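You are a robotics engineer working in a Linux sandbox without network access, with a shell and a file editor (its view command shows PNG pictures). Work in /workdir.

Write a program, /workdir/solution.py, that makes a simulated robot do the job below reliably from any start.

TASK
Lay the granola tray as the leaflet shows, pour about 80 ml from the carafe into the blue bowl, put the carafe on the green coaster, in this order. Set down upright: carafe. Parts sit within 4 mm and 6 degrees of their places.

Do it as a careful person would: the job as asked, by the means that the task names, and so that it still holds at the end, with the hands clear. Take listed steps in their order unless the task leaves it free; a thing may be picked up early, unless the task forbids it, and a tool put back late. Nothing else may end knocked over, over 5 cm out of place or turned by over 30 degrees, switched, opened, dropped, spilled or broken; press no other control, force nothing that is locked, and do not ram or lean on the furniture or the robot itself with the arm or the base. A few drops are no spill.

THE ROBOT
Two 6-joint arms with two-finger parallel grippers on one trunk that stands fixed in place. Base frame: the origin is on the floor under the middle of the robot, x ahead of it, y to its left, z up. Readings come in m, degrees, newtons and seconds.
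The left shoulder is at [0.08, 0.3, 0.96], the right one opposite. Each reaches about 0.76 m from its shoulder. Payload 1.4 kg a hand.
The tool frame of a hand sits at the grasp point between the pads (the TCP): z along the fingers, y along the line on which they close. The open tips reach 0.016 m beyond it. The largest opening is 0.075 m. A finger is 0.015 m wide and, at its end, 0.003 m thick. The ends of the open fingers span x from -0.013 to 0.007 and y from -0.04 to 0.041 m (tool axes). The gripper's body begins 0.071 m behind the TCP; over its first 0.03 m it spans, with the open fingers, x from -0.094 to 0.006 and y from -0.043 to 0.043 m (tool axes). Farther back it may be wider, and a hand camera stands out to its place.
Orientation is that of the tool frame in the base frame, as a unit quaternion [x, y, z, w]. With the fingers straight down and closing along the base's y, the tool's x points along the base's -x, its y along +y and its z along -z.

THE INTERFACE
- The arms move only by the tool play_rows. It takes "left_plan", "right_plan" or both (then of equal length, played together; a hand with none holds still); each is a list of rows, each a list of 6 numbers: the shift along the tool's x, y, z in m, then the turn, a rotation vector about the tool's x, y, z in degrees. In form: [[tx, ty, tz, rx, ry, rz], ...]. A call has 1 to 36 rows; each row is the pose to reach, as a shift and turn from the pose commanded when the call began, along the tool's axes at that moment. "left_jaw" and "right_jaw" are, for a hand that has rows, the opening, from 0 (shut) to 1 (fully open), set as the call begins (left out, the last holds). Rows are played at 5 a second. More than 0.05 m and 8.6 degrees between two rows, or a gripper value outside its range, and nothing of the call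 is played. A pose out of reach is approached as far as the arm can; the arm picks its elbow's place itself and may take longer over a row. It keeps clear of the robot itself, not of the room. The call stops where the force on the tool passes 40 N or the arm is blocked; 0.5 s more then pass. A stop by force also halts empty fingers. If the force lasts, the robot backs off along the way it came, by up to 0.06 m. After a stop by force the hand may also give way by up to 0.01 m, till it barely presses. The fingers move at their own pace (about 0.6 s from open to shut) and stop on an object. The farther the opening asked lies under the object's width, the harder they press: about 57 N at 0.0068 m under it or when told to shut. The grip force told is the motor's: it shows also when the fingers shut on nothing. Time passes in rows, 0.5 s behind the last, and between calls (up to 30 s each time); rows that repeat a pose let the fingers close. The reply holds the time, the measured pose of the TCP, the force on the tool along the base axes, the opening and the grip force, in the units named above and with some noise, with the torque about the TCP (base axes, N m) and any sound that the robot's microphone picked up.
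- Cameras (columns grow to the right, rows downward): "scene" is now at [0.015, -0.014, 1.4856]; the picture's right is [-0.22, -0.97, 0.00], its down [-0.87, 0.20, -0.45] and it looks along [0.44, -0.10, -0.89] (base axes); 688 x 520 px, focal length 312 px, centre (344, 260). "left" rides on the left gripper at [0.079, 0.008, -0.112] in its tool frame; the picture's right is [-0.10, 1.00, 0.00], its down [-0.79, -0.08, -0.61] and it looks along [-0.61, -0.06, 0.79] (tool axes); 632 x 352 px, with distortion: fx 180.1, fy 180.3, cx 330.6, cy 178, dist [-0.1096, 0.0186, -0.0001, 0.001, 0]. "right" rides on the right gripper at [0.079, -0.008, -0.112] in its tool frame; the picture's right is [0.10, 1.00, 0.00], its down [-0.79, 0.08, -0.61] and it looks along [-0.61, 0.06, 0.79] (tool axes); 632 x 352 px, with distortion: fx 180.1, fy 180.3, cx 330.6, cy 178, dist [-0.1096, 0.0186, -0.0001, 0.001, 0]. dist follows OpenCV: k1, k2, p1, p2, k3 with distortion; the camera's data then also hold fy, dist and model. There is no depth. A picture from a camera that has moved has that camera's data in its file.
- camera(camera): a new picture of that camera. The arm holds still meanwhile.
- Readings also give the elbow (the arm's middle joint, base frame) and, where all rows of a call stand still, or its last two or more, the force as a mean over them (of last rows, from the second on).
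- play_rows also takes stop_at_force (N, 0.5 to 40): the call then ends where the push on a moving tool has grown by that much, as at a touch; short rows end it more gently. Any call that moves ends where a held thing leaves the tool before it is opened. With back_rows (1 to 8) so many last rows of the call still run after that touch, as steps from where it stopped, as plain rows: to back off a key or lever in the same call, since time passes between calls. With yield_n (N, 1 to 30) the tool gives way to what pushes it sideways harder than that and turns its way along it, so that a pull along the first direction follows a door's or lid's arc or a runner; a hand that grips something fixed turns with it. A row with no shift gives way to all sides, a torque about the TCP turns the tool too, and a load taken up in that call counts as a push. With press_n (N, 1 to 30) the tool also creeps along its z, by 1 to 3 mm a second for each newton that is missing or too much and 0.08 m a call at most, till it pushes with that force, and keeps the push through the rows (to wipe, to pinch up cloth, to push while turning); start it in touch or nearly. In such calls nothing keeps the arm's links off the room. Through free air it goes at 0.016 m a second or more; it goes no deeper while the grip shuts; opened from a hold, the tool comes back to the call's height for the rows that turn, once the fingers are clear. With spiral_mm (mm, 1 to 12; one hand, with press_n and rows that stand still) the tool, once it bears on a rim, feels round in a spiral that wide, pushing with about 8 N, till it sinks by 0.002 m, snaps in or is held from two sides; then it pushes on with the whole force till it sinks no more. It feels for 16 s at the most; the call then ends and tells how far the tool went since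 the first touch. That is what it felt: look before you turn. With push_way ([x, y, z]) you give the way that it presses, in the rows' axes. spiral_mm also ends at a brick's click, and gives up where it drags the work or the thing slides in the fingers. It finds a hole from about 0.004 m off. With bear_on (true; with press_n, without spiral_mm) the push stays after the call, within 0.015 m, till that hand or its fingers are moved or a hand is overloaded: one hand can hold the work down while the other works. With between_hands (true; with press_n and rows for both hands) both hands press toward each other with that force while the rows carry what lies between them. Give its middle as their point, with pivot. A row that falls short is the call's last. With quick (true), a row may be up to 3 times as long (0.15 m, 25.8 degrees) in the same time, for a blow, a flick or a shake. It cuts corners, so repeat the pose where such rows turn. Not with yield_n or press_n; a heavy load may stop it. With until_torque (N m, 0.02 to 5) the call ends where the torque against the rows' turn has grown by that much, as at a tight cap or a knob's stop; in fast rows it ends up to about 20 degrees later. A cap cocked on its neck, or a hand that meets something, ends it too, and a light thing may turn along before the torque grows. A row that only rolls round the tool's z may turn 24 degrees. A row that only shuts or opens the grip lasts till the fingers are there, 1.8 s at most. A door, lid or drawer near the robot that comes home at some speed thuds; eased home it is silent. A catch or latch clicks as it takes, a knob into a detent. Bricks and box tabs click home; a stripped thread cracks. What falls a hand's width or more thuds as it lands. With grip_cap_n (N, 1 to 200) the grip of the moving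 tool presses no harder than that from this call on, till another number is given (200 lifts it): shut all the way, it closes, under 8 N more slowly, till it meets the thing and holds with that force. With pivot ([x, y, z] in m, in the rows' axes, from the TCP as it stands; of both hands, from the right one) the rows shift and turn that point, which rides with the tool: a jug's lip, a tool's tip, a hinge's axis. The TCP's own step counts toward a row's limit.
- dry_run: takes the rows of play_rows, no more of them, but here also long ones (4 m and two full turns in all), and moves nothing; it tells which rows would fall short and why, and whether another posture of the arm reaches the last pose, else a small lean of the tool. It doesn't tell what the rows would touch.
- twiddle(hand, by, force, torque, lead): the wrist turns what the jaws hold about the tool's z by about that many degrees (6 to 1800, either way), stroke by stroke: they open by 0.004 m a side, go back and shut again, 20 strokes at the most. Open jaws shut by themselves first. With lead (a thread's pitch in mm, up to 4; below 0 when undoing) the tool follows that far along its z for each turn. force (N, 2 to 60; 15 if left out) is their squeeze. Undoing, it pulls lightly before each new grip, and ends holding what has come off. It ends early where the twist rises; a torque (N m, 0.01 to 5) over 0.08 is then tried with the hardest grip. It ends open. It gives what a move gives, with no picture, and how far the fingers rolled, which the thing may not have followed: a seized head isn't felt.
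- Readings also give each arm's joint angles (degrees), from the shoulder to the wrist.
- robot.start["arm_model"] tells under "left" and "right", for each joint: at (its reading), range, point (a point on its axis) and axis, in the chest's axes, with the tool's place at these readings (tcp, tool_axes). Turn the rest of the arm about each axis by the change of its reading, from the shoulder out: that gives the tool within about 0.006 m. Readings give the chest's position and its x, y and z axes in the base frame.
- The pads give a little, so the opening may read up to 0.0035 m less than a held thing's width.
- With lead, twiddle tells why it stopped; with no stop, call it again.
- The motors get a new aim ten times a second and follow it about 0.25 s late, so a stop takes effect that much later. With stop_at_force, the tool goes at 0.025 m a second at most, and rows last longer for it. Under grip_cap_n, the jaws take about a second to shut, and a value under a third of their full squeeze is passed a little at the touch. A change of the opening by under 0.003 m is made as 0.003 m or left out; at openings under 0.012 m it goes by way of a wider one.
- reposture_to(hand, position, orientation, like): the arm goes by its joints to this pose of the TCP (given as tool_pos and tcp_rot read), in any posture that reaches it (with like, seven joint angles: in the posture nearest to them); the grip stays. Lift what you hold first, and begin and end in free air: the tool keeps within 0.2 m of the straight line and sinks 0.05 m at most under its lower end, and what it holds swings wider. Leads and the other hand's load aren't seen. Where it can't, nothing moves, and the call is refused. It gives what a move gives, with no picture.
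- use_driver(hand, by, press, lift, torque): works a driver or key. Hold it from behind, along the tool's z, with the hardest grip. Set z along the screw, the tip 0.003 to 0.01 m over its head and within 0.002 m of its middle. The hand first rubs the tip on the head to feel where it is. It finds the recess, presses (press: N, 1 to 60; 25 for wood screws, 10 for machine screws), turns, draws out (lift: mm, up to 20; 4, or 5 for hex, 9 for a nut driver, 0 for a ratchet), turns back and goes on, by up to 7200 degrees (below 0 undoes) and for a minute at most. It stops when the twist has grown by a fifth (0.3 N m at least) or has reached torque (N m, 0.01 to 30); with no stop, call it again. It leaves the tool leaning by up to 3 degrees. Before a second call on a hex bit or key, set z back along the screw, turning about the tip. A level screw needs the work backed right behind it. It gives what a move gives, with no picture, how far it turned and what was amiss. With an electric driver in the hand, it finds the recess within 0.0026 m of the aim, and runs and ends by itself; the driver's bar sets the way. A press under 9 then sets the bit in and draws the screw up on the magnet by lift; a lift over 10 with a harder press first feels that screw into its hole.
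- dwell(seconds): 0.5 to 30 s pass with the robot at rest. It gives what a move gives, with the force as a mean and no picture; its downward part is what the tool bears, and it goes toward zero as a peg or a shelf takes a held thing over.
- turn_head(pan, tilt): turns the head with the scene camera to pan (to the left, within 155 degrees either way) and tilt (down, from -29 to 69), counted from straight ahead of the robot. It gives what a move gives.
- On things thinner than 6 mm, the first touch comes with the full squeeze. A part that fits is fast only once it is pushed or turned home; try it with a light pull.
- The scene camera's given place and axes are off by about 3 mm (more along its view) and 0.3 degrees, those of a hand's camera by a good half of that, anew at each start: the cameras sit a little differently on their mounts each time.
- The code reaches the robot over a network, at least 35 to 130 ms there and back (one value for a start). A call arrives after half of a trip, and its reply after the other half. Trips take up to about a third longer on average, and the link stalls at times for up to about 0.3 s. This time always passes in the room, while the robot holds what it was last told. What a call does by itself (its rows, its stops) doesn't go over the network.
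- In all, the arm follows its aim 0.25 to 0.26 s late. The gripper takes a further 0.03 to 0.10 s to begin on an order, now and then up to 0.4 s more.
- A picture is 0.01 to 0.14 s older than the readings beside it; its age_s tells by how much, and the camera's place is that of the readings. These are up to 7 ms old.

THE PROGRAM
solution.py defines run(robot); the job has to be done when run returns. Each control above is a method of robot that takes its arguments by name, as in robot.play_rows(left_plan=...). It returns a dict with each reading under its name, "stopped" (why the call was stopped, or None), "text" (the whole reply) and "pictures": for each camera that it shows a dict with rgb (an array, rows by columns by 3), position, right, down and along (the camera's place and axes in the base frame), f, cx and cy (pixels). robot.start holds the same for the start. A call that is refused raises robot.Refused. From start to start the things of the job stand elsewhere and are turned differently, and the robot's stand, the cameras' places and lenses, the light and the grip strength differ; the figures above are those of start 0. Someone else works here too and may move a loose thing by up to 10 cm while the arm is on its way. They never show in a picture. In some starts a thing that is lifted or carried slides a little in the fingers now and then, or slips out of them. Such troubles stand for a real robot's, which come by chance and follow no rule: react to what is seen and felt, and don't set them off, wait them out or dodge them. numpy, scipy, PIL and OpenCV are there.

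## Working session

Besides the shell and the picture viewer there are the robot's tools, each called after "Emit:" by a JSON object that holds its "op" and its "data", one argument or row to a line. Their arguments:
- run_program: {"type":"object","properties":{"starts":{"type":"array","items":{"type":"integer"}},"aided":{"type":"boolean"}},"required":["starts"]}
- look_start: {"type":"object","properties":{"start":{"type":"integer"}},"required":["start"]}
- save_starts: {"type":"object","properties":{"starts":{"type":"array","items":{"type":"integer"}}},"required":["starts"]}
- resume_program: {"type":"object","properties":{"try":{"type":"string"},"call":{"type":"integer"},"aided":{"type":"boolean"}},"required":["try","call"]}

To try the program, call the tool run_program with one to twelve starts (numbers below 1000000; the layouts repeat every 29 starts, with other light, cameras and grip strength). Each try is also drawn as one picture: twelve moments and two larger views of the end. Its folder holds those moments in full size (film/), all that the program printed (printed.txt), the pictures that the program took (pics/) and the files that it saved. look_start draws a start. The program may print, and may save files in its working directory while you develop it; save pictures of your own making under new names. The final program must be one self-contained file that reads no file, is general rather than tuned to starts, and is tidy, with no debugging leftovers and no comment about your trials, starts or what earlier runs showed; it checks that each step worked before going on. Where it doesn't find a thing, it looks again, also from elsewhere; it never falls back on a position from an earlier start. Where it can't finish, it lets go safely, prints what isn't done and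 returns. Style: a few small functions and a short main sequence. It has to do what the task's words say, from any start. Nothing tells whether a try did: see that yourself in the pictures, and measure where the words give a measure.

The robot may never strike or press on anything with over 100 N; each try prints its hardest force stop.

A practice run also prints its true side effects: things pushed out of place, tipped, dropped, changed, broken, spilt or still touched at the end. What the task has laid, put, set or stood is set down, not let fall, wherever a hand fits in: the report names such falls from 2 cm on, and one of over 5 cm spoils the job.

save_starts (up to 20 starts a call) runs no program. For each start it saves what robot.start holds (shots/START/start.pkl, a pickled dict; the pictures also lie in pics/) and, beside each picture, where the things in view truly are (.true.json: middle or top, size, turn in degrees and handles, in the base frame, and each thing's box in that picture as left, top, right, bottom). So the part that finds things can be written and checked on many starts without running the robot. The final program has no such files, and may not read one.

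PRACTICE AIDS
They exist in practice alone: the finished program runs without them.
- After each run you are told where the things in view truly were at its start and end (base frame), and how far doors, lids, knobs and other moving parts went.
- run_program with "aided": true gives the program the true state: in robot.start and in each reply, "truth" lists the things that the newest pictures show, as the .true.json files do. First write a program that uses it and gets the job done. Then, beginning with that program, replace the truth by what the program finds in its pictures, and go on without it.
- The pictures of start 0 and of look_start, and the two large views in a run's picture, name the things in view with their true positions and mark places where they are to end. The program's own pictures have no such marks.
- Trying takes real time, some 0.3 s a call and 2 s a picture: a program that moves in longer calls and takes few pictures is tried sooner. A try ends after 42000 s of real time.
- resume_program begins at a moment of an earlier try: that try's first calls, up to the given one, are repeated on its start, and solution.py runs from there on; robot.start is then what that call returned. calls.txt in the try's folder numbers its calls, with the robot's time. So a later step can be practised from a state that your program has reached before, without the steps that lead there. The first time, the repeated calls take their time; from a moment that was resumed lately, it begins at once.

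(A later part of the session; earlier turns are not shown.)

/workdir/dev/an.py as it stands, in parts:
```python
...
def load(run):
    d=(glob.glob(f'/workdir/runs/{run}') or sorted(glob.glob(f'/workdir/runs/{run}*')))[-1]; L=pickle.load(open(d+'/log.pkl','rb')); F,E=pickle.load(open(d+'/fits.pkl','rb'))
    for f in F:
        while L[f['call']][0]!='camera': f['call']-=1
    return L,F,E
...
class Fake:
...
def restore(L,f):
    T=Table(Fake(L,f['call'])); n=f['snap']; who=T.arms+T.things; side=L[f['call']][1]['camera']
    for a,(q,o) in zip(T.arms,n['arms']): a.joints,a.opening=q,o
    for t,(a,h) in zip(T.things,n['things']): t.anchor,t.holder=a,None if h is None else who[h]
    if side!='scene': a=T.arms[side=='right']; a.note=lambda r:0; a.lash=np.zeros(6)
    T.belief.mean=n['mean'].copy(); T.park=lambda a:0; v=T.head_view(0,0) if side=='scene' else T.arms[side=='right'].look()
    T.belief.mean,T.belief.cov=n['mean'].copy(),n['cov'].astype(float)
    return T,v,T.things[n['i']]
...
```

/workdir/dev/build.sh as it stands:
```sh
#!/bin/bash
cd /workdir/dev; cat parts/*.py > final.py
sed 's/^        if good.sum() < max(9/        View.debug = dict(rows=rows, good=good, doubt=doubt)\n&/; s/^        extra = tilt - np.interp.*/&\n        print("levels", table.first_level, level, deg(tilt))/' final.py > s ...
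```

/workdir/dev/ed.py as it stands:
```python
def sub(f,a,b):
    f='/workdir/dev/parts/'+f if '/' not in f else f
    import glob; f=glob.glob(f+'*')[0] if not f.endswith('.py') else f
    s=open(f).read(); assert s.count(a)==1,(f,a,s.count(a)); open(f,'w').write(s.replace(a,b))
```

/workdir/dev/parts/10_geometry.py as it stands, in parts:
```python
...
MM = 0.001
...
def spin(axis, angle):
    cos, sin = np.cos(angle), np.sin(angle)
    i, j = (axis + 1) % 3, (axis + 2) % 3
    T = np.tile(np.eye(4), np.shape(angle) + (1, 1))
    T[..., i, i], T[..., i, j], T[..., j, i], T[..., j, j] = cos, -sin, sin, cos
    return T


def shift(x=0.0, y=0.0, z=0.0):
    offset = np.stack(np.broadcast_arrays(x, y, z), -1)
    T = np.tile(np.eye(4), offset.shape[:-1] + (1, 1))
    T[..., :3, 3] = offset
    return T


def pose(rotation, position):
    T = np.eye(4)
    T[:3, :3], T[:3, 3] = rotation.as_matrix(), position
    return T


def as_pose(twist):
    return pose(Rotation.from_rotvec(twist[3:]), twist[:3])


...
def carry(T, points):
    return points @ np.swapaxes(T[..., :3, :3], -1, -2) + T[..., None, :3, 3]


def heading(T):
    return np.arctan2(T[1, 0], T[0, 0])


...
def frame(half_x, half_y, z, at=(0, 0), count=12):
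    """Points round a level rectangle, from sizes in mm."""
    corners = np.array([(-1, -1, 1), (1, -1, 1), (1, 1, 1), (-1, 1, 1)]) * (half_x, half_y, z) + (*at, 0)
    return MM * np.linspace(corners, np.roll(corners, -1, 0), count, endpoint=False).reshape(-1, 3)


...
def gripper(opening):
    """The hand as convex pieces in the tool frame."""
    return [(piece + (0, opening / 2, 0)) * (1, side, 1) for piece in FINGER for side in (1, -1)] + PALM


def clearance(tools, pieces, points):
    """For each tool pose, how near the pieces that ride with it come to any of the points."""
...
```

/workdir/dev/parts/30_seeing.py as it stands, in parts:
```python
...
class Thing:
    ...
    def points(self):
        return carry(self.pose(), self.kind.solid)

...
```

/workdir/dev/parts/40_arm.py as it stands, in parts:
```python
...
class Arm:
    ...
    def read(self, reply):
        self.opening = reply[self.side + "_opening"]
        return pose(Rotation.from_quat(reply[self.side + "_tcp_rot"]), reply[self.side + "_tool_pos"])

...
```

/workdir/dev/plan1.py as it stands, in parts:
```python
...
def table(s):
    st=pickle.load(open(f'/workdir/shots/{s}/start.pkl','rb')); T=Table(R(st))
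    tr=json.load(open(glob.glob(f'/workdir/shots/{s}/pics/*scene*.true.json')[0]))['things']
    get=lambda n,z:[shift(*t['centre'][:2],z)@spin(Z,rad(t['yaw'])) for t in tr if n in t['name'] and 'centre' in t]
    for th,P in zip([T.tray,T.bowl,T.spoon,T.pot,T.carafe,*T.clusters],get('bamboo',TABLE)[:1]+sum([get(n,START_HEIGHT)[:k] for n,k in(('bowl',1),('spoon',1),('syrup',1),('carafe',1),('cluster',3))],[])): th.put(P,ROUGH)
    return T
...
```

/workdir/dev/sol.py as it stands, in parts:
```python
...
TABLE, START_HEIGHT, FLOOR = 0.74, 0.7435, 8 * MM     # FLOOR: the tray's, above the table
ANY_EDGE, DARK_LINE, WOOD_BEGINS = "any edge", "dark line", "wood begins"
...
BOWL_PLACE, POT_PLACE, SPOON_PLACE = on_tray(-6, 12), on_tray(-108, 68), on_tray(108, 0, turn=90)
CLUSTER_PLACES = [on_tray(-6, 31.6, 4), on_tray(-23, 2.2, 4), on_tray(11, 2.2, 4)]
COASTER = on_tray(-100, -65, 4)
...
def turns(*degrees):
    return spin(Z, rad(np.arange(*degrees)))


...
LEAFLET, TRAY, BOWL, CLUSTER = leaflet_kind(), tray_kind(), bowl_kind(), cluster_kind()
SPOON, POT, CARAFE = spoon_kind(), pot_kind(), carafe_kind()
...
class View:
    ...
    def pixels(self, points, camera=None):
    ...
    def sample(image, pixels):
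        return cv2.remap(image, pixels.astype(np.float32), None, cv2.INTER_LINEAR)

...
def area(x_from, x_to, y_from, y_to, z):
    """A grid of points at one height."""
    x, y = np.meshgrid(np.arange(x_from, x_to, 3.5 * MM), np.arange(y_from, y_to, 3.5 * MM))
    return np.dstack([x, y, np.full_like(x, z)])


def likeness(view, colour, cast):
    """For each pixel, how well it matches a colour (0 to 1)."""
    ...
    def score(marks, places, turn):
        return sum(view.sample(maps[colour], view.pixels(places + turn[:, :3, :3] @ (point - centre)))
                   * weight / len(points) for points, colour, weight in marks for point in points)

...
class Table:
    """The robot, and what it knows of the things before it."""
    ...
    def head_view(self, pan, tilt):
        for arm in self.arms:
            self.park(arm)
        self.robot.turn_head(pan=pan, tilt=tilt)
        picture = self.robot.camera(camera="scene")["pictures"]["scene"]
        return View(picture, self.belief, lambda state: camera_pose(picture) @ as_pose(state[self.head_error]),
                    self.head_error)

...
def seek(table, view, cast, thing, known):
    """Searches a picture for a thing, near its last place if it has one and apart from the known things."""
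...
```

View /workdir/dev/a.png

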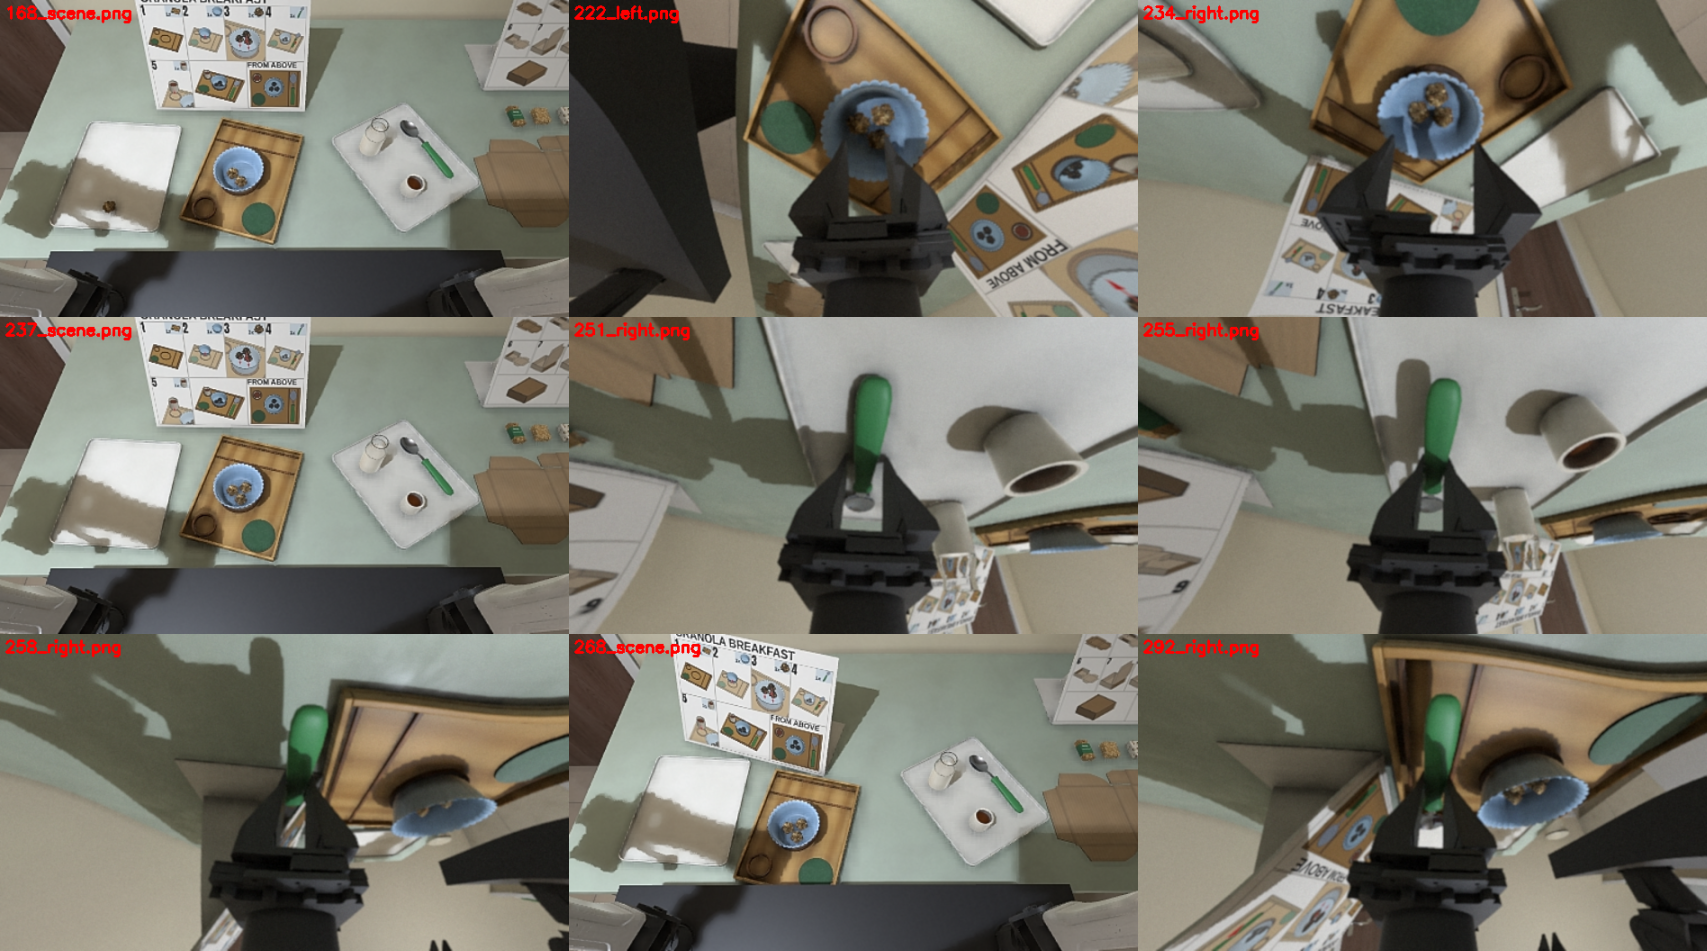

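```bash
cd /workdir; cp dev/full.txt solution.py
```

```text
(no output)
```

Emit:
{"op": "run_program", "data": {
  "starts": [109,106],
  "aided": true
}}

```text
start 109: the program ran to its end; ended at 718 s after 382 calls; force stops 0; side effects: none; picture: runs/032_start109/film.png
truly, at the start (base frame, m): blue bowl middle [0.445, 0.347, 0.768], turned -93.0 degrees; breakfast spoon middle [0.456, -0.395, 0.754], turned 30.0 degrees; syrup pot middle [0.338, -0.33, 0.766], turned -61.0 degrees; large granola cluster middle [0.317, 0.47, 0.755], turned -93.0 degrees; large granola cluster middle [0.294, 0.401, 0.755], turned -43.0 degrees; large granola cluster middle [0.31, 0.331, 0.755], turned 7.0 degrees; bamboo granola tray middle [0.377, 0.078, 0.75], turned -15.0 degrees; carafe middle [0.457, -0.245, 0.8], turned -61.0 degrees; green coaster top [0.263, 0.042, 0.752], turned 165.0 degrees; breakfast fittings tray middle [0.419, -0.33, 0.745], turned -61.0 degrees; breakfast parts tray middle [0.388, 0.396, 0.745], turned -93.0 degrees; breakfast leaflet middle [0.68, 0.127, 0.873], turned -91.0 degrees; granola bar middle [0.56, -0.67, 0.748], turned -87.0 degrees
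truly, at the end (base frame, m): blue bowl middle [0.327, 0.116, 0.772], turned -127.0 degrees; breakfast spoon middle [0.435, 0.078, 0.758], turned 76.0 degrees; syrup pot middle [0.241, 0.198, 0.77], turned 113.0 degrees; large granola cluster middle [0.308, 0.112, 0.763], turned 174.0 degrees; large granola cluster middle [0.341, 0.105, 0.763], turned 172.0 degrees; large granola cluster middle [0.332, 0.137, 0.763], turned -178.0 degrees; bamboo granola tray middle [0.33, 0.105, 0.75], turned -14.0 degrees; carafe middle [0.218, 0.065, 0.808], turned 16.0 degrees; green coaster top [0.218, 0.066, 0.752], turned 166.0 degrees; breakfast parts tray middle [0.388, 0.396, 0.745], turned -93.0 degrees; breakfast fittings tray middle [0.42, -0.331, 0.745], turned -60.0 degrees
the tray is not where it was; looking again
levels 0.07150000000000001 0.038 80.50312652662434
levels 0.07150000000000001 0.0265 85.23507829172344
80 ml poured

start 106: the program ran to its end; ended at 801 s after 458 calls; force stops 0; side effects: none; picture: runs/032_start106/film.png
truly, at the start (base frame, m): blue bowl middle [0.557, 0.31, 0.768], turned -90.0 degrees; breakfast spoon middle [0.577, -0.35, 0.756], turned 132.0 degrees; syrup pot middle [0.538, -0.479, 0.769], turned 42.0 degrees; large granola cluster middle [0.422, 0.424, 0.755], turned -90.0 degrees; large granola cluster middle [0.402, 0.355, 0.755], turned -40.0 degrees; large granola cluster middle [0.423, 0.285, 0.755], turned 10.0 degrees; bamboo granola tray middle [0.476, -0.029, 0.75], turned 17.0 degrees; carafe middle [0.43, -0.381, 0.801], turned 42.0 degrees; green coaster top [0.399, -0.12, 0.752], turned -163.0 degrees; breakfast parts tray middle [0.497, 0.355, 0.745], turned -90.0 degrees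; breakfast fittings tray middle [0.521, -0.4, 0.747], turned 42.0 degrees
truly, at the end (base frame, m): blue bowl middle [0.469, -0.021, 0.772], turned -140.0 degrees; breakfast spoon middle [0.581, 0.002, 0.758], turned 107.0 degrees; syrup pot middle [0.355, 0.004, 0.77], turned 107.0 degrees; large granola cluster middle [0.462, 0.0, 0.763], turned 136.0 degrees; large granola cluster middle [0.486, -0.026, 0.763], turned -126.0 degrees; large granola cluster middle [0.456, -0.034, 0.763], turned -23.0 degrees; bamboo granola tray middle [0.478, -0.03, 0.75], turned 17.0 degrees; carafe middle [0.401, -0.123, 0.808], turned -171.0 degrees; green coaster top [0.401, -0.122, 0.752], turned -163.0 degrees
the right arm was stopped: stopped in row 1 (right hand): the held thing left the tool; the commanded pose is now the measured one; looking again
levels 0.079 0.0485 77.59638495359061
levels 0.079 0.0335 83.29081582804103
81 ml poured
```

```bash
cd /workdir; cp dev/final.py solution.py
```

```text
(no output)
```

```bash
cd /workdir/dev; cat > lf.py <<'EOF'
from an import *
L,F,E=load('032_start109/')
c=[e[0] for e in E if e[1]=='set_down' and e[2][1]=='spoon'][0]; print(c)
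for i in range(c-1,c+5):
    n,k,r=L[i]; print(i,n,len(k.get('right_plan',[])),r.get('right_tool_pos'),r.get('right_ft_force'),r.get('right_elbow'),[(t['name'][-8:],t.get('centre'),t.get('yaw')) for t in r.get('truth') or [] if 'leaflet' in t['name'] or 'bamboo' in t['name']])
f=[f for f in F if f['call']==c][-1]; T,v,th=restore(L,f); print('leaflet',T.leaflet.pose()[:3,3],deg(heading(T.leaflet.pose())),T.leaflet.points().min(0),T.leaflet.points().max(0))
np.set_printoptions(precision=3)
P=T.arms[1].read(L[c-1][2])
for i in (c+1,c+2):
    rows=L[i][1].get('right_plan',[])
    for r in rows[::2]:
        Q=P@as_pose(np.r_[r[:3],rad(r[3:])]); print(Q[:3,3],'z',Q[:3,2],'x',Q[:3,0],'gap %.3f'%clearance(Q[None],gripper(.02),T.leaflet.points())[0])
    if rows: P=Q
print([t for t in L[0][2]['truth'] if 'leaflet' in t['name']])
EOF
python lf.py
```

```text
210
209 play_rows 7 [0.4293, -0.4094, 0.7843] [0.0, -1.0, -2.5] [0.213, -0.349, 1.1831] [('ola tray', [0.377, 0.078, 0.75], -15.0)]
210 camera 0 None None None [('ola tray', [0.377, 0.078, 0.75], -15.0)]
211 play_rows 36 [0.4831, 0.0146, 0.7973] [-1.7, -5.2, -0.9] [0.2603, -0.1551, 1.0941] [('ola tray', [0.33, 0.105, 0.75], -14.0), (' leaflet', [0.631, 0.225, 0.873], -108.0)]
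212 play_rows 3 [0.4828, 0.015, 0.7973] [-2.8, -5.9, 0.0] [0.2603, -0.1551, 1.0941] [('ola tray', [0.33, 0.105, 0.75], -14.0), (' leaflet', [0.631, 0.225, 0.873], -108.0)]
213 camera 0 None None None [('ola tray', [0.33, 0.105, 0.75], -14.0), (' leaflet', [0.631, 0.225, 0.873], -108.0)]
214 play_rows 36 [0.4483, -0.3887, 0.7732] [2.9, 0.5, -1.7] [0.2259, -0.349, 1.1751] [('ola tray', [0.33, 0.105, 0.75], -14.0)]
leaflet [0.8 0.2 0.7] -12.0 [ 0.7 -0.   0.7] [0.9 0.4 1. ]
[ 0.417 -0.403  0.768] z [ 0.247  0.186 -0.951] x [-0.857 -0.415 -0.304] gap 1.000
[ 0.424 -0.395  0.762] z [ 0.235  0.202 -0.951] x [-0.859 -0.415 -0.3  ] gap 1.000
[ 0.434 -0.388  0.762] z [ 0.224  0.181 -0.957] x [-0.853 -0.438 -0.283] gap 1.000
[ 0.45  -0.371  0.762] z [ 0.219  0.19  -0.957] x [-0.838 -0.465 -0.284] gap 1.000
[ 0.468 -0.349  0.762] z [ 0.211  0.201 -0.956] x [-0.818 -0.5   -0.286] gap 1.000
[ 0.487 -0.328  0.776] z [ 0.203  0.211 -0.956] x [-0.796 -0.533 -0.287] gap 1.000
[ 0.506 -0.302  0.792] z [ 0.193  0.224 -0.955] x [-0.768 -0.571 -0.289] gap 1.000
[ 0.526 -0.268  0.794] z [ 0.179  0.24  -0.954] x [-0.729 -0.619 -0.292] gap 1.000
[ 0.54  -0.23   0.794] z [ 0.162  0.256 -0.953] x [-0.682 -0.669 -0.295] gap 1.000
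[ 0.546 -0.196  0.781] z [ 0.146  0.268 -0.952] x [-0.639 -0.71  -0.298] gap 1.000
[ 0.544 -0.155  0.786] z [ 0.127  0.282 -0.951] x [-0.584 -0.754 -0.301] gap 1.000
[ 0.535 -0.115  0.788] z [ 0.108  0.293 -0.95 ] x [-0.529 -0.792 -0.304] gap 1.000
[ 0.52  -0.082  0.774] z [ 0.091  0.302 -0.949] x [-0.481 -0.821 -0.308] gap 1.000
[ 0.514 -0.049  0.794] z [ 0.121  0.331 -0.936] x [-0.423 -0.835 -0.351] gap 1.000
[ 0.498 -0.021  0.796] z [ 0.105  0.339 -0.935] x [-0.384 -0.853 -0.353] gap 1.000
[0.493 0.006 0.807] z [ 0.12   0.363 -0.924] x [-0.342 -0.859 -0.382] gap 1.000
[0.474 0.019 0.779] z [ 0.067  0.339 -0.939] x [-0.332 -0.879 -0.341] gap 1.000
[0.467 0.029 0.779] z [ 0.059  0.341 -0.938] x [-0.316 -0.885 -0.342] gap 1.000
[0.467 0.03  0.778] z [ 0.06   0.34  -0.939] x [-0.316 -0.885 -0.341] gap 1.000
[0.467 0.03  0.778] z [ 0.06   0.34  -0.939] x [-0.316 -0.885 -0.341] gap 1.000
[{'name': 'breakfast leaflet', 'centre': [0.68, 0.127, 0.873], 'size': [0.42, 0.193, 0.265], 'yaw': -91.0, 'tilt': 0, 'foot_top_z': [0.74, 1.005]}]
```

```bash
cd /workdir/dev; cat > lf2.py <<'EOF'
"""the leaflet found in the first head pictures of logged runs, against the truth"""
from an import *
import json,os
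np.set_printoptions(precision=0)
TRUE={}
def cases():
    out=[]
    for d in sorted(glob.glob('/workdir/runs/0[23]*')):
        if not os.path.exists(d+'/fits.pkl'): continue
        L=pickle.load(open(d+'/log.pkl','rb')); s=int(d.split('start')[-1]); heads=[i for i,x in enumerate(L[:14]) if x[0]=='camera' and x[1]['camera']=='scene']
        t=[t for x in L for t in x[2].get('truth') or [] if t['name']=='breakfast leaflet']
        if t: TRUE.setdefault(s%29,t[0])
        if heads and L[0][2].get('time_s',0)<1: out.append((d[-12:],s,[L[0]]+[L[i] for i in heads]))
    return out
if __name__=='__main__':
    C=cases(); pickle.dump((C,TRUE),open('lf.pkl','wb')); print(len(C),sorted(TRUE))
EOF
python lf2.py; cat > lf3.py <<'EOF'
from an import *
import sol
np.set_printoptions(precision=0)
C,TRUE=pickle.load(open('lf.pkl','rb'))
def one(case):
    name,s,L=case; R=Fake(L,1); T=Table(R); T.park=lambda a:0; view=T.head_view(0,0)
    top = view.pixels(area(0.25, 0.75, -0.7, 0.55, TABLE)); cast = np.median(view.sample(view.tone, top)[view.sample(view.free, top) > 0.99], 0)
    got=[]; s0=search
    def spy(*a): r=s0(*a); got.append(r[0]); return r
    sol.search=spy; seek(T,view,cast,T.tray,[]); ok=seek(T,view,cast,T.leaflet,[T.tray]); sol.search=s0; t=TRUE.get(s%29)
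    if not ok: return '%s notfound %.2f'%(name,got[-1])
    P=T.leaflet.pose(); return '%s L%d %.2f %s %.0f'%(name,s%29,got[-1],(P[:2,3]-t['centre'][:2])*1e3 if t else ('abs',P[:2,3]*1e3),deg(heading(P))-(t['yaw']+90 if t else 0))
if __name__=='__main__':
    from multiprocessing import Pool
    print(' | '.join(Pool(4).map(one,C)))
EOF
nproc; python lf3.py
```

```text
57 [0, 1, 2, 3, 4, 5, 6, 7, 8, 9, 10, 11, 12, 13, 15, 16, 17, 19, 20, 21, 22, 23, 24, 25, 26, 27, 28]
2
s/021_start0 L0 0.72 [-84.  -2.] 0 | s/021_start1 L1 0.62 [-92.   6.] 0 | s/021_start3 L3 0.71 [-86.   3.] 0 | s/022_start1 L1 0.63 [-96.   1.] 2 | s/022_start2 L2 0.61 [-82.   6.] 0 | s/022_start3 L3 0.71 [-86.   3.] 0 | s/022_start4 L4 0.68 [-83.  12.] 0 | s/023_start0 L0 0.71 [-84.  -2.] 0 | s/023_start1 L1 0.62 [-92.   6.] 0 | s/023_start2 L2 0.61 [-82.   6.] 0 | s/023_start5 L5 0.63 [-83.   4.] -1 | s/024_start0 L0 0.72 [-84.  -2.] 0 | s/024_start1 L1 0.62 [-92.   6.] 0 | /024_start11 L11 0.62 [-83.  -6.] 0 | /024_start17 L17 0.64 [-93.   7.] 0 | /024_start20 L20 0.65 [-59.  10.] -0 | s/024_start6 L6 0.69 [-85. -13.] 1 | /025_start13 L13 0.69 [-76.   4.] -1 | /025_start24 L24 0.71 [-88.   9.] -1 | s/025_start3 L3 0.72 [-86.   3.] 0 | s/025_start8 L8 0.72 [-78.  -6.] -1 | /026_start13 L13 0.69 [-76.   4.] -1 | /026_start24 L24 0.71 [-88.   9.] -1 | s/026_start3 L3 0.72 [-86.   3.] 0 | s/026_start8 L8 0.71 [-78.  -6.] -1 | /027_start12 L12 0.65 [-77.  -6.] -1 | /027_start16 L16 0.74 [-74.   3.] 0 | /027_start19 L19 0.73 [-92.  -1.] 0 | /027_start21 L21 0.71 [-83.  -4.] -1 | /027_start22 L22 0.65 [-85.   6.] -1 | /027_start23 L23 0.74 [-77.  -5.] -1 | /028_start16 L16 0.74 [-74.   3.] 0 | /028_start19 L19 0.73 [-92.  -1.] 0 | /028_start21 L21 0.69 [-87.  -4.] -1 | /028_start25 L25 0.74 [-85.   9.] 1 |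 /028_start26 L26 0.59 [-71.   5.] -7 | /028_start27 L27 0.67 [-5. -1.] -4 | /029_start16 L16 0.74 [-74.   3.] 0 | /029_start19 L19 0.73 [-92.  -1.] 0 | /029_start21 L21 0.67 [-83.  -4.] -1 | /029_start28 L28 0.70 [-78.   6.] 0 | /029_start29 L0 0.73 [-88.   4.] 2 | /029_start30 L1 0.67 [-92.   6.] 0 | /029_start31 L2 0.68 [-79.  -5.] 0 | /029_start32 L3 0.70 [-96.  -1.] 0 | /030_start33 L4 0.72 [-76.   1.] 0 | /030_start34 L5 0.63 [-79.   4.] -1 | /030_start35 L6 0.73 [-85.  -4.] -1 | /030_start36 L7 0.65 [-68.  -3.] 3 | /030_start37 L8 0.68 [-89.  -6.] -1 | /030_start38 L9 0.70 [-60.   0.] 1 | /030_start39 L10 0.72 [-77.  -1.] 0 | /030_start40 L11 0.69 [-86.  -6.] 0 | /030_start41 L12 0.65 [-80.  -9.] -1 | /030_start42 L13 0.71 [-79.  -7.] -1 | 032_start106 L19 0.69 [-85.  -1.] 0 | 032_start109 L22 0.49 [105.  81.] -11
```

```bash
cd /workdir/dev; cat > lf4.py <<'EOF'
from lf3 import *
ims=[]
for name,s,L in C:
    if not any(name.endswith(x) for x in sys.argv[1:]): continue
    R=Fake(L,1); T=Table(R); T.park=lambda a:0; view=T.head_view(0,0)
    top = view.pixels(area(0.25, 0.75, -0.7, 0.55, TABLE)); cast = np.median(view.sample(view.tone, top)[view.sample(view.free, top) > 0.99], 0)
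    seek(T,view,cast,T.tray,[]); seek(T,view,cast,T.leaflet,[T.tray]); im=np.uint8(view.rgb[...,::-1]).copy()
    for (p,c,w),col in zip(LEAFLET.marks,((0,0,255),(255,0,0),(0,255,0))):
        for u,v in view.pixels(carry(T.leaflet.pose(),p)): cv2.circle(im,(int(u),int(v)),1,col,-1)
    g=lambda m:cv2.cvtColor(np.uint8(255*m),cv2.COLOR_GRAY2BGR)
    ims.append(np.vstack([x[:290,130:560] for x in (im,g(likeness(view,'white',cast)),g(likeness(view,DARK_LINE,cast)))]))
cv2.imwrite('a.png',np.hstack(ims))
EOF
python lf4.py 032_start109 028_start27 028_start26 030_start38
```

```text
(no output)
```

View /workdir/dev/a.png

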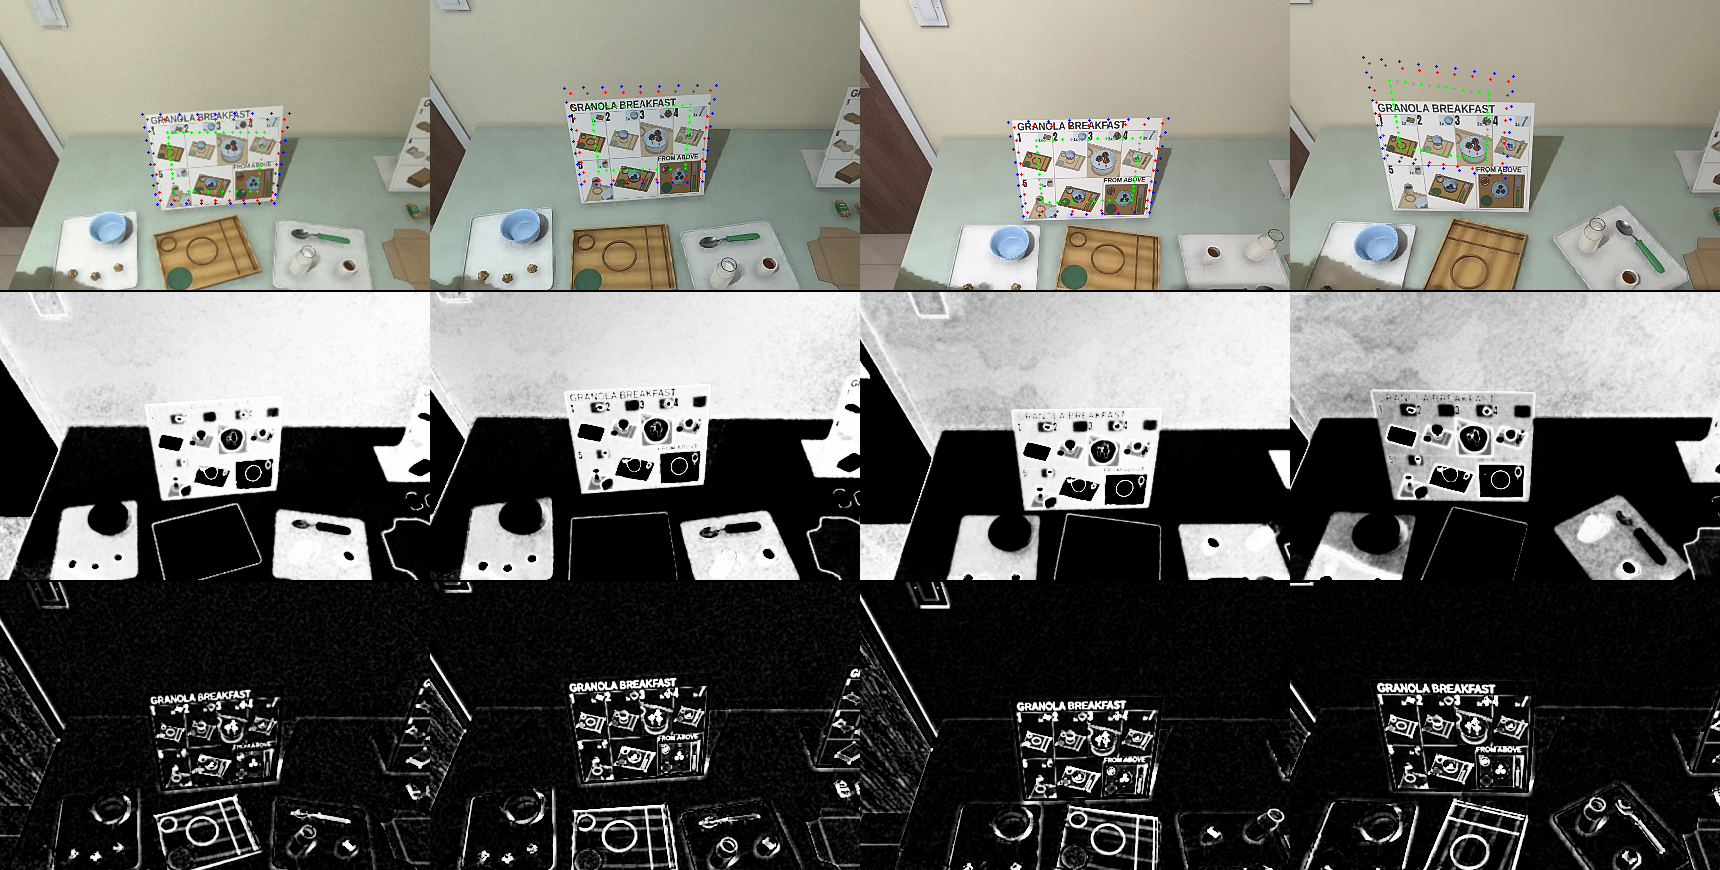

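```bash
cd /workdir/dev; cat > e7.py <<'EOF'
from ed import sub
sub('20','''    marks = [(sheet(frame(136, 205, 0, count=8)), "white", 0.7), (sheet(frame(150, 219, 0, count=8)), "white", -0.5),
             (sheet(frame(100, 150, 0)), DARK_LINE, 1)]
    return Kind("leaflet", sheet(page), [], marks, 0.4, turns(-12, 13, 2))
''','''    margin, beside = (sheet(frame(141 + out, 210 + out, 0)) for out in (-5, 10))
    low = margin[:, Z] < 0.1    # higher up, the wall behind it is white too
    marks = [(margin[low], "white", 0.8), (beside[low], "white", -0.8), (sheet(frame(100, 150, 0)), DARK_LINE, 1)]
    return Kind("leaflet", sheet(page), [], marks, 0.7, turns(-16, 17, 2))
''')
sub('35','''    rough = score(kind.marks if kind.headings is None else kind.marks[:1], spots, np.eye(4)[None])
''','''    rough = score(kind.marks[:1] if kind in (TRAY, SPOON) else kind.marks, spots, np.eye(4)[None])
''')
sub('20','''@dataclass
class Kind:''','''@dataclass(eq=False)
class Kind:''')
sub('20','that tell it in a picture; the first is round','that tell it in a picture; a round one first')
sub('60','''    """Whether the leaflet, the tray or a cluster in the bowl is where it was. The other things are sought anew."""''','''    """Whether the tray or a cluster in the bowl is where it was. The other things are sought anew."""''')
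sub('60','''    return thing is table.leaflet or (thing is table.tray or snug) and''','''    return (thing is table.tray or snug) and''')
EOF
python e7.py; ./build.sh; python lf3.py | sed 's/s\/0/0/g; s/\/0/0/g; s/_start/_/g'
```

```text
021_0 L0 1.00 [-84.  -2.] 0 | 021_1 L1 0.88 [-95.   5.] 0 | 021_3 L3 0.99 [-89.   5.] 0 | 022_1 L1 0.87 [-95.   5.] 0 | 022_2 L2 0.88 [-89.   1.] 0 | 022_3 L3 0.99 [-89.   5.] 0 | 022_4 L4 0.94 [-86.  13.] 0 | 023_0 L0 1.00 [-84.  -2.] 0 | 023_1 L1 0.88 [-95.   5.] 0 | 023_2 L2 0.88 [-89.   1.] 0 | 023_5 L5 0.84 [-93.   6.] -5 | 024_0 L0 0.99 [-84.  -2.] 0 | 024_1 L1 0.88 [-95.   5.] 0 | 024_11 L11 0.83 [-89.  -4.] 0 | 024_17 L17 0.85 [-96.   9.] 0 | 024_20 L20 1.00 [-87.  16.] -0 | 024_6 L6 0.93 [-84. -13.] -1 | 025_13 L13 0.93 [-79.   1.] 1 | 025_24 L24 0.98 [-88.   6.] 1 | 025_3 L3 1.00 [-89.   5.] 0 | 025_8 L8 0.94 [-81.  -5.] -1 | 026_13 L13 0.93 [-79.   1.] 1 | 026_24 L24 0.98 [-88.   6.] 1 | 026_3 L3 1.00 [-89.   5.] 0 | 026_8 L8 0.94 [-81.  -9.] 1 | 027_12 L12 0.95 [-83.  -7.] -1 | 027_16 L16 0.98 [-77.   1.] 0 | 027_19 L19 0.95 [-92.  -1.] 0 | 027_21 L21 0.90 [-86.  -5.] 1 | 027_22 L22 0.90 [-88.   7.] 1 | 027_23 L23 0.98 [-80.  -7.] 1 | 028_16 L16 0.98 [-77.   5.] 0 | 028_19 L19 0.96 [-92.  -1.] 0 | 028_21 L21 0.90 [-86.  -5.] -1 | 028_25 L25 1.02 [-88.   9.] 1 | 028_26 L26 0.96 [-85.  -6.] -1 | 028_27 L27 1.01 [-85.  -4.] 0 | 029_16 L16 0.98 [-77.   1.] 2 | 029_19 L19 0.95 [-92.  -1.] 0 | 029_21 L21 0.88 [-86.  -9.] 1 | 029_28 L28 0.93 [-81.   7.] 0 | 029_29 L0 1.04 [-91.   5.] 0 | 029_30 L1 0.89 [-95.   8.] 0 | 029_31 L2 0.95 [-82.  -9.] 0 | 029_32 L3 1.02 [-96.   1.] 0 | 030_33 L4 0.99 [-79.   2.] 0 | 030_34 L5 0.84 [-89.   6.] -1 | 030_35 L6 0.94 [-84.  -6.] -1 | 030_36 L7 0.92 [-81.   6.] -1 | 030_37 L8 0.97 [-88.  -9.] 1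 | 030_38 L9 0.99 [-84.   5.] 1 | 030_39 L10 0.95 [-80.   1.] 0 | 030_40 L11 0.97 [-89.  -8.] 0 | 030_41 L12 0.95 [-87. -10.] -1 | 030_42 L13 0.99 [-82.  -6.] 1 | 032_106 L19 0.95 [-85.  -1.] 0 | 032_109 L22 0.86 [-81.   8.] -1
```

```bash
cd /workdir/dev; cat > lf5.py <<'EOF'
from an import *
import sol
from multiprocessing import Pool
def run(d):
    L,F,E=load(d); out=[]; T0=None
    calls=[e[0] for e in E if e[1]=='look_over']; fs=[[f for f in F if f['call']>c][k] for c in calls[::3] for k in (0,)]+[f for f in F if f['name']=='tray'][2:5]+[f for f in F if f['name']=='tray' and L[f['call']][1]['camera']=='scene'][2::2]
    first=None
    for f in [F[1]]+fs:
        T,view,_=restore(L,f); top = view.pixels(area(0.25, 0.75, -0.7, 0.55, TABLE)); cast = np.median(view.sample(view.tone, top)[view.sample(view.free, top) > 0.99], 0)
        got=[]; s0=search
        def spy(*a): r=s0(*a); got.append(r); return r
        sol.search=spy; seek(T,view,cast,T.leaflet,[T.tray]); sol.search=s0; sc,at=got[0]
        if first is None: first=at
        out.append('%s%.2f/%.0f'%(L[f['call']][1]['camera'][0],sc,norm((at-first)[:2,3])*1e3))
    return d+' '+' '.join(out)
if __name__=='__main__': print('\n'.join(Pool(2).map(run,[d.split('/')[-1]+'/' for d in sorted(glob.glob('/workdir/runs/030*'))])))
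EOF
python lf5.py
```

```text
030_start33/ s0.99/0 l0.50/17 l0.24/300 r0.34/7 l0.59/58 l0.39/110 l0.44/5 s1.00/5 s1.00/7 s1.00/7 s1.01/7
030_start34/ s0.84/0 l0.59/23 l0.48/13 r0.51/8 l0.57/13 l0.63/18 l0.52/38 l0.55/49 s0.82/3 s0.84/4 s0.86/3 s0.85/0 s0.83/4 s0.80/11
030_start35/ s0.94/0 l0.76/4 l0.67/3 r0.42/32 r0.52/5 l0.77/23 l0.53/15 l0.46/103 s0.91/4 s0.93/4 s0.96/0 s0.98/0 s0.95/0
030_start36/ s0.92/0 l0.54/3 l0.41/18 r0.29/269 r0.37/7 l0.44/58 l0.41/53 l0.35/305 s0.92/8 s0.91/5 s0.87/5 s0.90/5
030_start37/ s0.97/0 l0.46/8 l0.54/10 r0.51/147 r0.47/38 l0.65/8 l0.41/160 l0.48/49 s0.95/0 s0.96/0 s0.93/0 s0.92/0
030_start38/ s0.99/0 l0.49/13 r0.45/277 r0.33/283 r0.37/151 l0.50/36 l0.38/22 l0.38/288 s0.99/3 s0.97/3 s0.97/3 s0.96/3
030_start39/ s0.95/0 l0.56/8 l0.24/5 r0.40/8 r0.57/7 l0.62/32 l0.41/18 l0.49/53 s0.95/5 s0.96/3 s0.97/3 s0.98/5 s0.97/3
030_start40/ s0.97/0 l0.72/13 l0.38/148 r0.68/5 r0.35/283 r0.64/3 l0.74/8 l0.66/0 l0.52/96 s0.95/0 s0.94/3 s0.99/3 s0.97/3 s0.96/3 s0.99/3
030_start41/ s0.94/0 l0.57/11 r0.39/279 r0.39/16 r0.54/154 l0.50/11 l0.37/22 l0.41/15 s0.97/3 s0.97/0 s0.97/0 s0.98/0
030_start42/ s0.99/0 l0.56/5 l0.65/7 r0.59/39 l0.53/25 l0.38/21 l0.48/103 s0.98/3 s0.99/3 s0.97/0 s0.97/0
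```

```bash
cd /workdir/dev; cat > us.py <<'EOF'
"""errors (mm) from reported end positions: start | tray x y yaw | coaster x y | bowl | spoon x y yaw | pot | carafe | clusters..."""
import sys; from sol import *
for line in sys.stdin:
    if not line.strip(): continue
    p=[[float(v) for v in x.split()] for x in line.split('|')]; s,tr,co,bo,sp,po,ca,*cl=p
    yaw=rad(tr[2])
    if co:
        y2=np.arctan2(co[1]-tr[1],co[0]-tr[0])-np.arctan2(-65,-100); d=(y2-yaw+np.pi)%(2*np.pi)-np.pi; yaw+=np.clip(.55*d,-rad(.5),rad(.5))
    T=shift(tr[0]*MM,tr[1]*MM)@spin(Z,yaw); e=lambda q,P:norm((T@P)[:2,3]/MM-q[:2])
    print(int(s[0]),'bowl %.1f spoon %.1f/%.0fdeg pot %.1f carafe %.1f clusters'%(e(bo,BOWL_PLACE),e(sp,SPOON_PLACE),(sp[2]-deg(yaw)-90+180)%360-180,e(po,POT_PLACE),e(ca,COASTER)),['%.1f'%min(e(c,P) for P in CLUSTER_PLACES) for c in cl])
EOF
python us.py <<'EOF'
101|444 69 9|356 -12|436 80|549 86 100|326 119|356 -12|434 97|454 72|422 67
102|461 -57 -78|377 28|473 -47|483 -162 12|505 62|375 26|459 -32|490 -42|466 -66
103|475 43 13|391 -42|467 54|580 69 103|355 87|391 -44|462 74|453 39|484 48
104|535 -29 -85||546 -20|546 -135 6|593 83|461 63|537 -6
105|373 -19 90|437 -119|359 -26|374 89 179|305 -126|438 -122|371 -41|341 -26|371 -9
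106|480 -28 17|402 -119|471 -19|583 2 106|357 7|402 -119|457 -31|488 -23|467 0
107|418 -131 -81|339 -42|428 -126|435 -238 9|469 -14|339 -45|447 -120|417 -109|423 -142
108|486 -5 -88|418 93|500 3|490 -112 3|549 105|417 92|489 19|491 -15|517 4
109|322 108 -13|210 67|320 120|428 82 76|233 200|210 67|299 116|332 107|323 139
110|424 35 156|541 55|425 21|323 76 -113|497 -71|539 56|413 38|444 25|418 3
EOF
ls ../runs/031_start106/pics | grep png | grep -n scene | tr '\n' ' '; python score.py 032
```

```text
101 bowl 0.2 spoon 1.7/1deg pot 0.6 carafe 0.7 clusters ['2.4', '1.1', '1.1']
102 bowl 2.2 spoon 0.7/0deg pot 0.8 carafe 2.5 clusters ['2.1', '2.8', '1.4']
103 bowl 0.8 spoon 2.4/0deg pot 1.3 carafe 1.8 clusters ['1.5', '1.5', '1.3']
104 bowl 2.0 spoon 2.2/1deg pot 1.6 carafe 2.0 clusters ['1.8']
105 bowl 2.2 spoon 0.6/-1deg pot 0.8 carafe 2.8 clusters ['1.0', '1.2', '1.0']
106 bowl 0.8 spoon 1.1/-1deg pot 0.8 carafe 0.8 clusters ['1.5', '1.9', '1.9']
107 bowl 2.9 spoon 0.6/0deg pot 0.3 carafe 3.0 clusters ['1.3', '1.1', '1.2']
108 bowl 2.7 spoon 1.1/1deg pot 1.5 carafe 1.2 clusters ['1.8', '2.6', '2.0']
109 bowl 1.6 spoon 1.9/-1deg pot 1.8 carafe 0.1 clusters ['1.3', '1.4', '1.2']
110 bowl 0.7 spoon 3.1/1deg pot 1.4 carafe 3.1 clusters ['0.6', '1.2', '1.3']
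3:000_scene.png 4:005_scene.png 5:008_scene.png 20:062_scene.png 32:114_scene.png 47:160_scene.png 59:206_scene.png 75:269_scene.png 87:318_scene.png 91:343_scene.png 96:373_scene.png 102:403_scene.png 114:446_scene.png 126:491_scene.png 138:533_scene.png 154:587_scene.png 166:641_scene.png 178:686_scene.png 190:728_scene.png 202:774_scene.png 218:827_scene.png 032_start106 459 bo(0,-1) ca(-1,-1) cl(-1,2) cl(1,0) cl(-2,-1) sp(-0,0)y0t173 sy(0,0) | picks Lbo Lcl Lcl Lcl Rsp Rsp Lsp Lsp Rpo Rca 
      224 pick the right arm was stopped: stopped in row 1 (right hand): the held thing left the tool; the commanded pose is 
      pour at 421 believed 77.0 true [76] at45 44.6/44 before cl(-1,2) cl(1,0) cl(-2,-1)
032_start109 383 bo(0,-2) ca(1,-1) cl(0,-0) cl(-0,-1) cl(-0,0) sp(0,-1)y0 sy(-1,1) | picks Lbo Lcl Lcl Lcl Rsp Rsp Rpo Rca 
      213 set_down the tray is not where it was
      pour at 348 believed 80.3 true [80] at45 44.7/44 before cl(0,-0) cl(-0,-1) cl(-0,0)
```

```bash
cd /workdir/dev; python an.py 032_start106/ spoon 195 300; python - <<'EOF'
from an import *
L,F,E=load('032_start106/')
for i in list(range(212,228)):
    n,k,r=L[i]
    if n=='play_rows': print(i,{a:b for a,b in k.items() if 'plan' not in a},r['right_opening'],r['right_grip_force'],np.array(r['right_tool_pos'])*1e3,r['right_ft_force'],r['stopped'] and 'STOP',[(t['centre'],t['tilt'],t['yaw']) for t in r['truth'] if 'spoon' in t['name']])
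print([t for t in L[0][2]['truth'] if 'spoon' in t['name'] or 'fittings' in t['name']])
cs=[f['call'] for f in F if f['name']=='spoon' and 205<f['call']<260]; print(cs)
EOF
python an.py 032_start106/ show 212:spoon 217:spoon 221:spoon 223:spoon 236:spoon 240:spoon 247:spoon 258:spoon
```

```text
== survey ['spoon'] | 205 spoo 48/48  [ 3.5 -1.1 -1.5] y0.7 
== pick ['right', 'spoon'] | 208 spoo 74/83  [ 3.2 -1.2 -1.4] y0.3 | 212 spoo 86/94  [ 3.2 -1.2 -1.4] y0.3 | 218 spoo 98/109  [ 3.2 -1.1 -1.4] y0.4 | 223 spoo 48/97  [ 7.   1.4 -4.4] y1.4 t3/43 
== TROUBLE pick the right arm was stopped: stopped in row 1 (right hand): the held thing left the tool; the commanded pose is now the measured one 
== let_go ['spoon'] 
== survey ['spoon'] | 230 spoo 36/48  [ 5.5 -4.1 -0.3] y0.4 t0/173 
== pick ['right', 'spoon'] | 233 spoo 82/100  [ 6.  -4.5 -0.6] y-0.2 t1/173 | 236 spoo 82/114  [ 5.9 -4.5 -0.6] y-0.2 t1/173 | 242 spoo 84/136  [ 5.9 -4.7  0.4] y-0.1 t1/172 | 247 spoo 88/112  [ 4.  -1.2  1. ] y-0.2 t6/173 | 249 spoo* 95/110  [3.2 0.2 4.3] y0.1 t5/173 
== set_down ['right', 'spoon'] | 251 spoo* 101/110  [-1.9 -0.7  5.8] y-0.1 t2/176 | 253 spoo* 99/110  [-0.1 -1.9  5.2] y-0.0 t1/176 | 257 spoo* 97/110  [-0.6 -1.3  5.4] y-0.1 t0/177 | 261 spoo* 97/110  [-0.3 -1.5  5. ] y-0.6 t0/177 
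== release ['right', 'spoon', 'tray'] 
== look_over ['right', 'spoon'] | 268 spoo 56/98  [-0.4 -2.4  2. ] y0.3 t0/173 | 270 spoo 63/106  [-0.5 -2.3  2. ] y0.1 t0/173 
== survey ['spoon'] 
== pick ['left', 'spoon'] | 276 spoo 58/95  [ 0.2 -2.   2. ] y-0.1 t0/173 | 280 spoo 72/114  [ 0.2 -2.1  2. ] y-0.1 t0/173 | 287 spoo 87/147  [-0.8 -1.   2. ] y-0.1 t0/173 | 289 spoo 144/159  [ 0.3 -2.8  2.1] y0.5 t6/174 | 291 spoo* 151/160  [ 0.4 -4.1  5.2] y0.5 t5/173 
== set_down ['left', 'spoon'] | 293 spoo* 148/159  [ 3.1 -1.4  6.8] y0.4 t0/177 | 295 spoo* 149/158  [ 0.6 -1.7  6.5] y0.3 t0/177 | 299 spoo* 148/157  [ 1.3 -1.4  5.7] y-0.1 t0/177
213 {'right_jaw': 0.44000000000000006} 0.0329 0.1 [ 607.  -390.9  804.7] [2.0, -0.5, 0.9] None [([0.577, -0.35, 0.756], 0, 132.0)]
214 {} 0.0329 0.2 [ 610.4 -390.6  767.8] [-6.9, 1.6, 3.0] None [([0.577, -0.35, 0.756], 0, 132.0)]
215 {} 0.0329 0.0 [ 610.6 -391.   768.2] [-2.4, 1.6, 0.6] None [([0.577, -0.35, 0.756], 0, 132.0)]
216 {} 0.0329 0.0 [ 612.6 -393.5  768.6] [-2.2, 1.0, 1.7] None [([0.577, -0.35, 0.756], 0, 132.0)]
217 {} 0.0329 0.1 [ 612.8 -392.6  768.2] [3.6, -0.8, 2.8] None [([0.577, -0.35, 0.756], 0, 132.0)]
219 {} 0.0329 0.1 [ 613.2 -391.8  767.9] [3.7, -0.6, 3.0] None [([0.578, -0.35, 0.755], 1, 132.0)]
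220 {} 0.0329 0.2 [ 613.3 -392.   767.6] [4.5, -0.7, 4.7] None [([0.578, -0.35, 0.755], 1, 132.0)]
221 {} 0.0329 0.0 [ 613.3 -391.5  767.6] [3.0, 0.0, 3.5] None [([0.578, -0.35, 0.755], 1, 132.0)]
222 {'right_jaw': 0.0, 'grip_cap_n': 25} 0.0147 20.4 [ 612.  -393.   765.9] [4.8, -1.0, 4.5] None [([0.575, -0.353, 0.759], 43, 135.0)]
224 {} 0.0094 21.2 [ 611.2 -394.1  765.7] [1.0, 0.1, 1.2] STOP [([0.574, -0.355, 0.761], 83, 137.0)]
225 {'right_jaw': 0.44000000000000006} 0.0334 0.1 [ 616.9 -391.9  768.2] [0.7, 0.0, 1.7] None [([0.584, -0.345, 0.754], 173, 133.0)]
226 {} 0.0334 0.0 [ 609.2 -385.6  801.6] [4.9, -2.3, -1.4] None [([0.584, -0.345, 0.755], 173, 133.0)]
227 {} 0.0334 0.0 [ 601.5 -383.4  837.6] [0.0, -0.3, -0.4] None [([0.584, -0.345, 0.755], 173, 133.0)]
[{'name': 'breakfast spoon', 'centre': [0.577, -0.35, 0.756], 'size': [0.198, 0.041, 0.022], 'yaw': 132.0, 'tilt': 0, 'foot_top_z': [0.745, 0.768]}, {'name': 'breakfast fittings tray', 'centre': [0.521, -0.4, 0.747], 'size': [0.26, 0.3, 0.011], 'yaw': 42.0, 'tilt': 1, 'foot_top_z': [0.74, 0.754]}]
[208, 212, 218, 223, 230, 233, 236, 242, 247, 249, 251, 253, 257]
```

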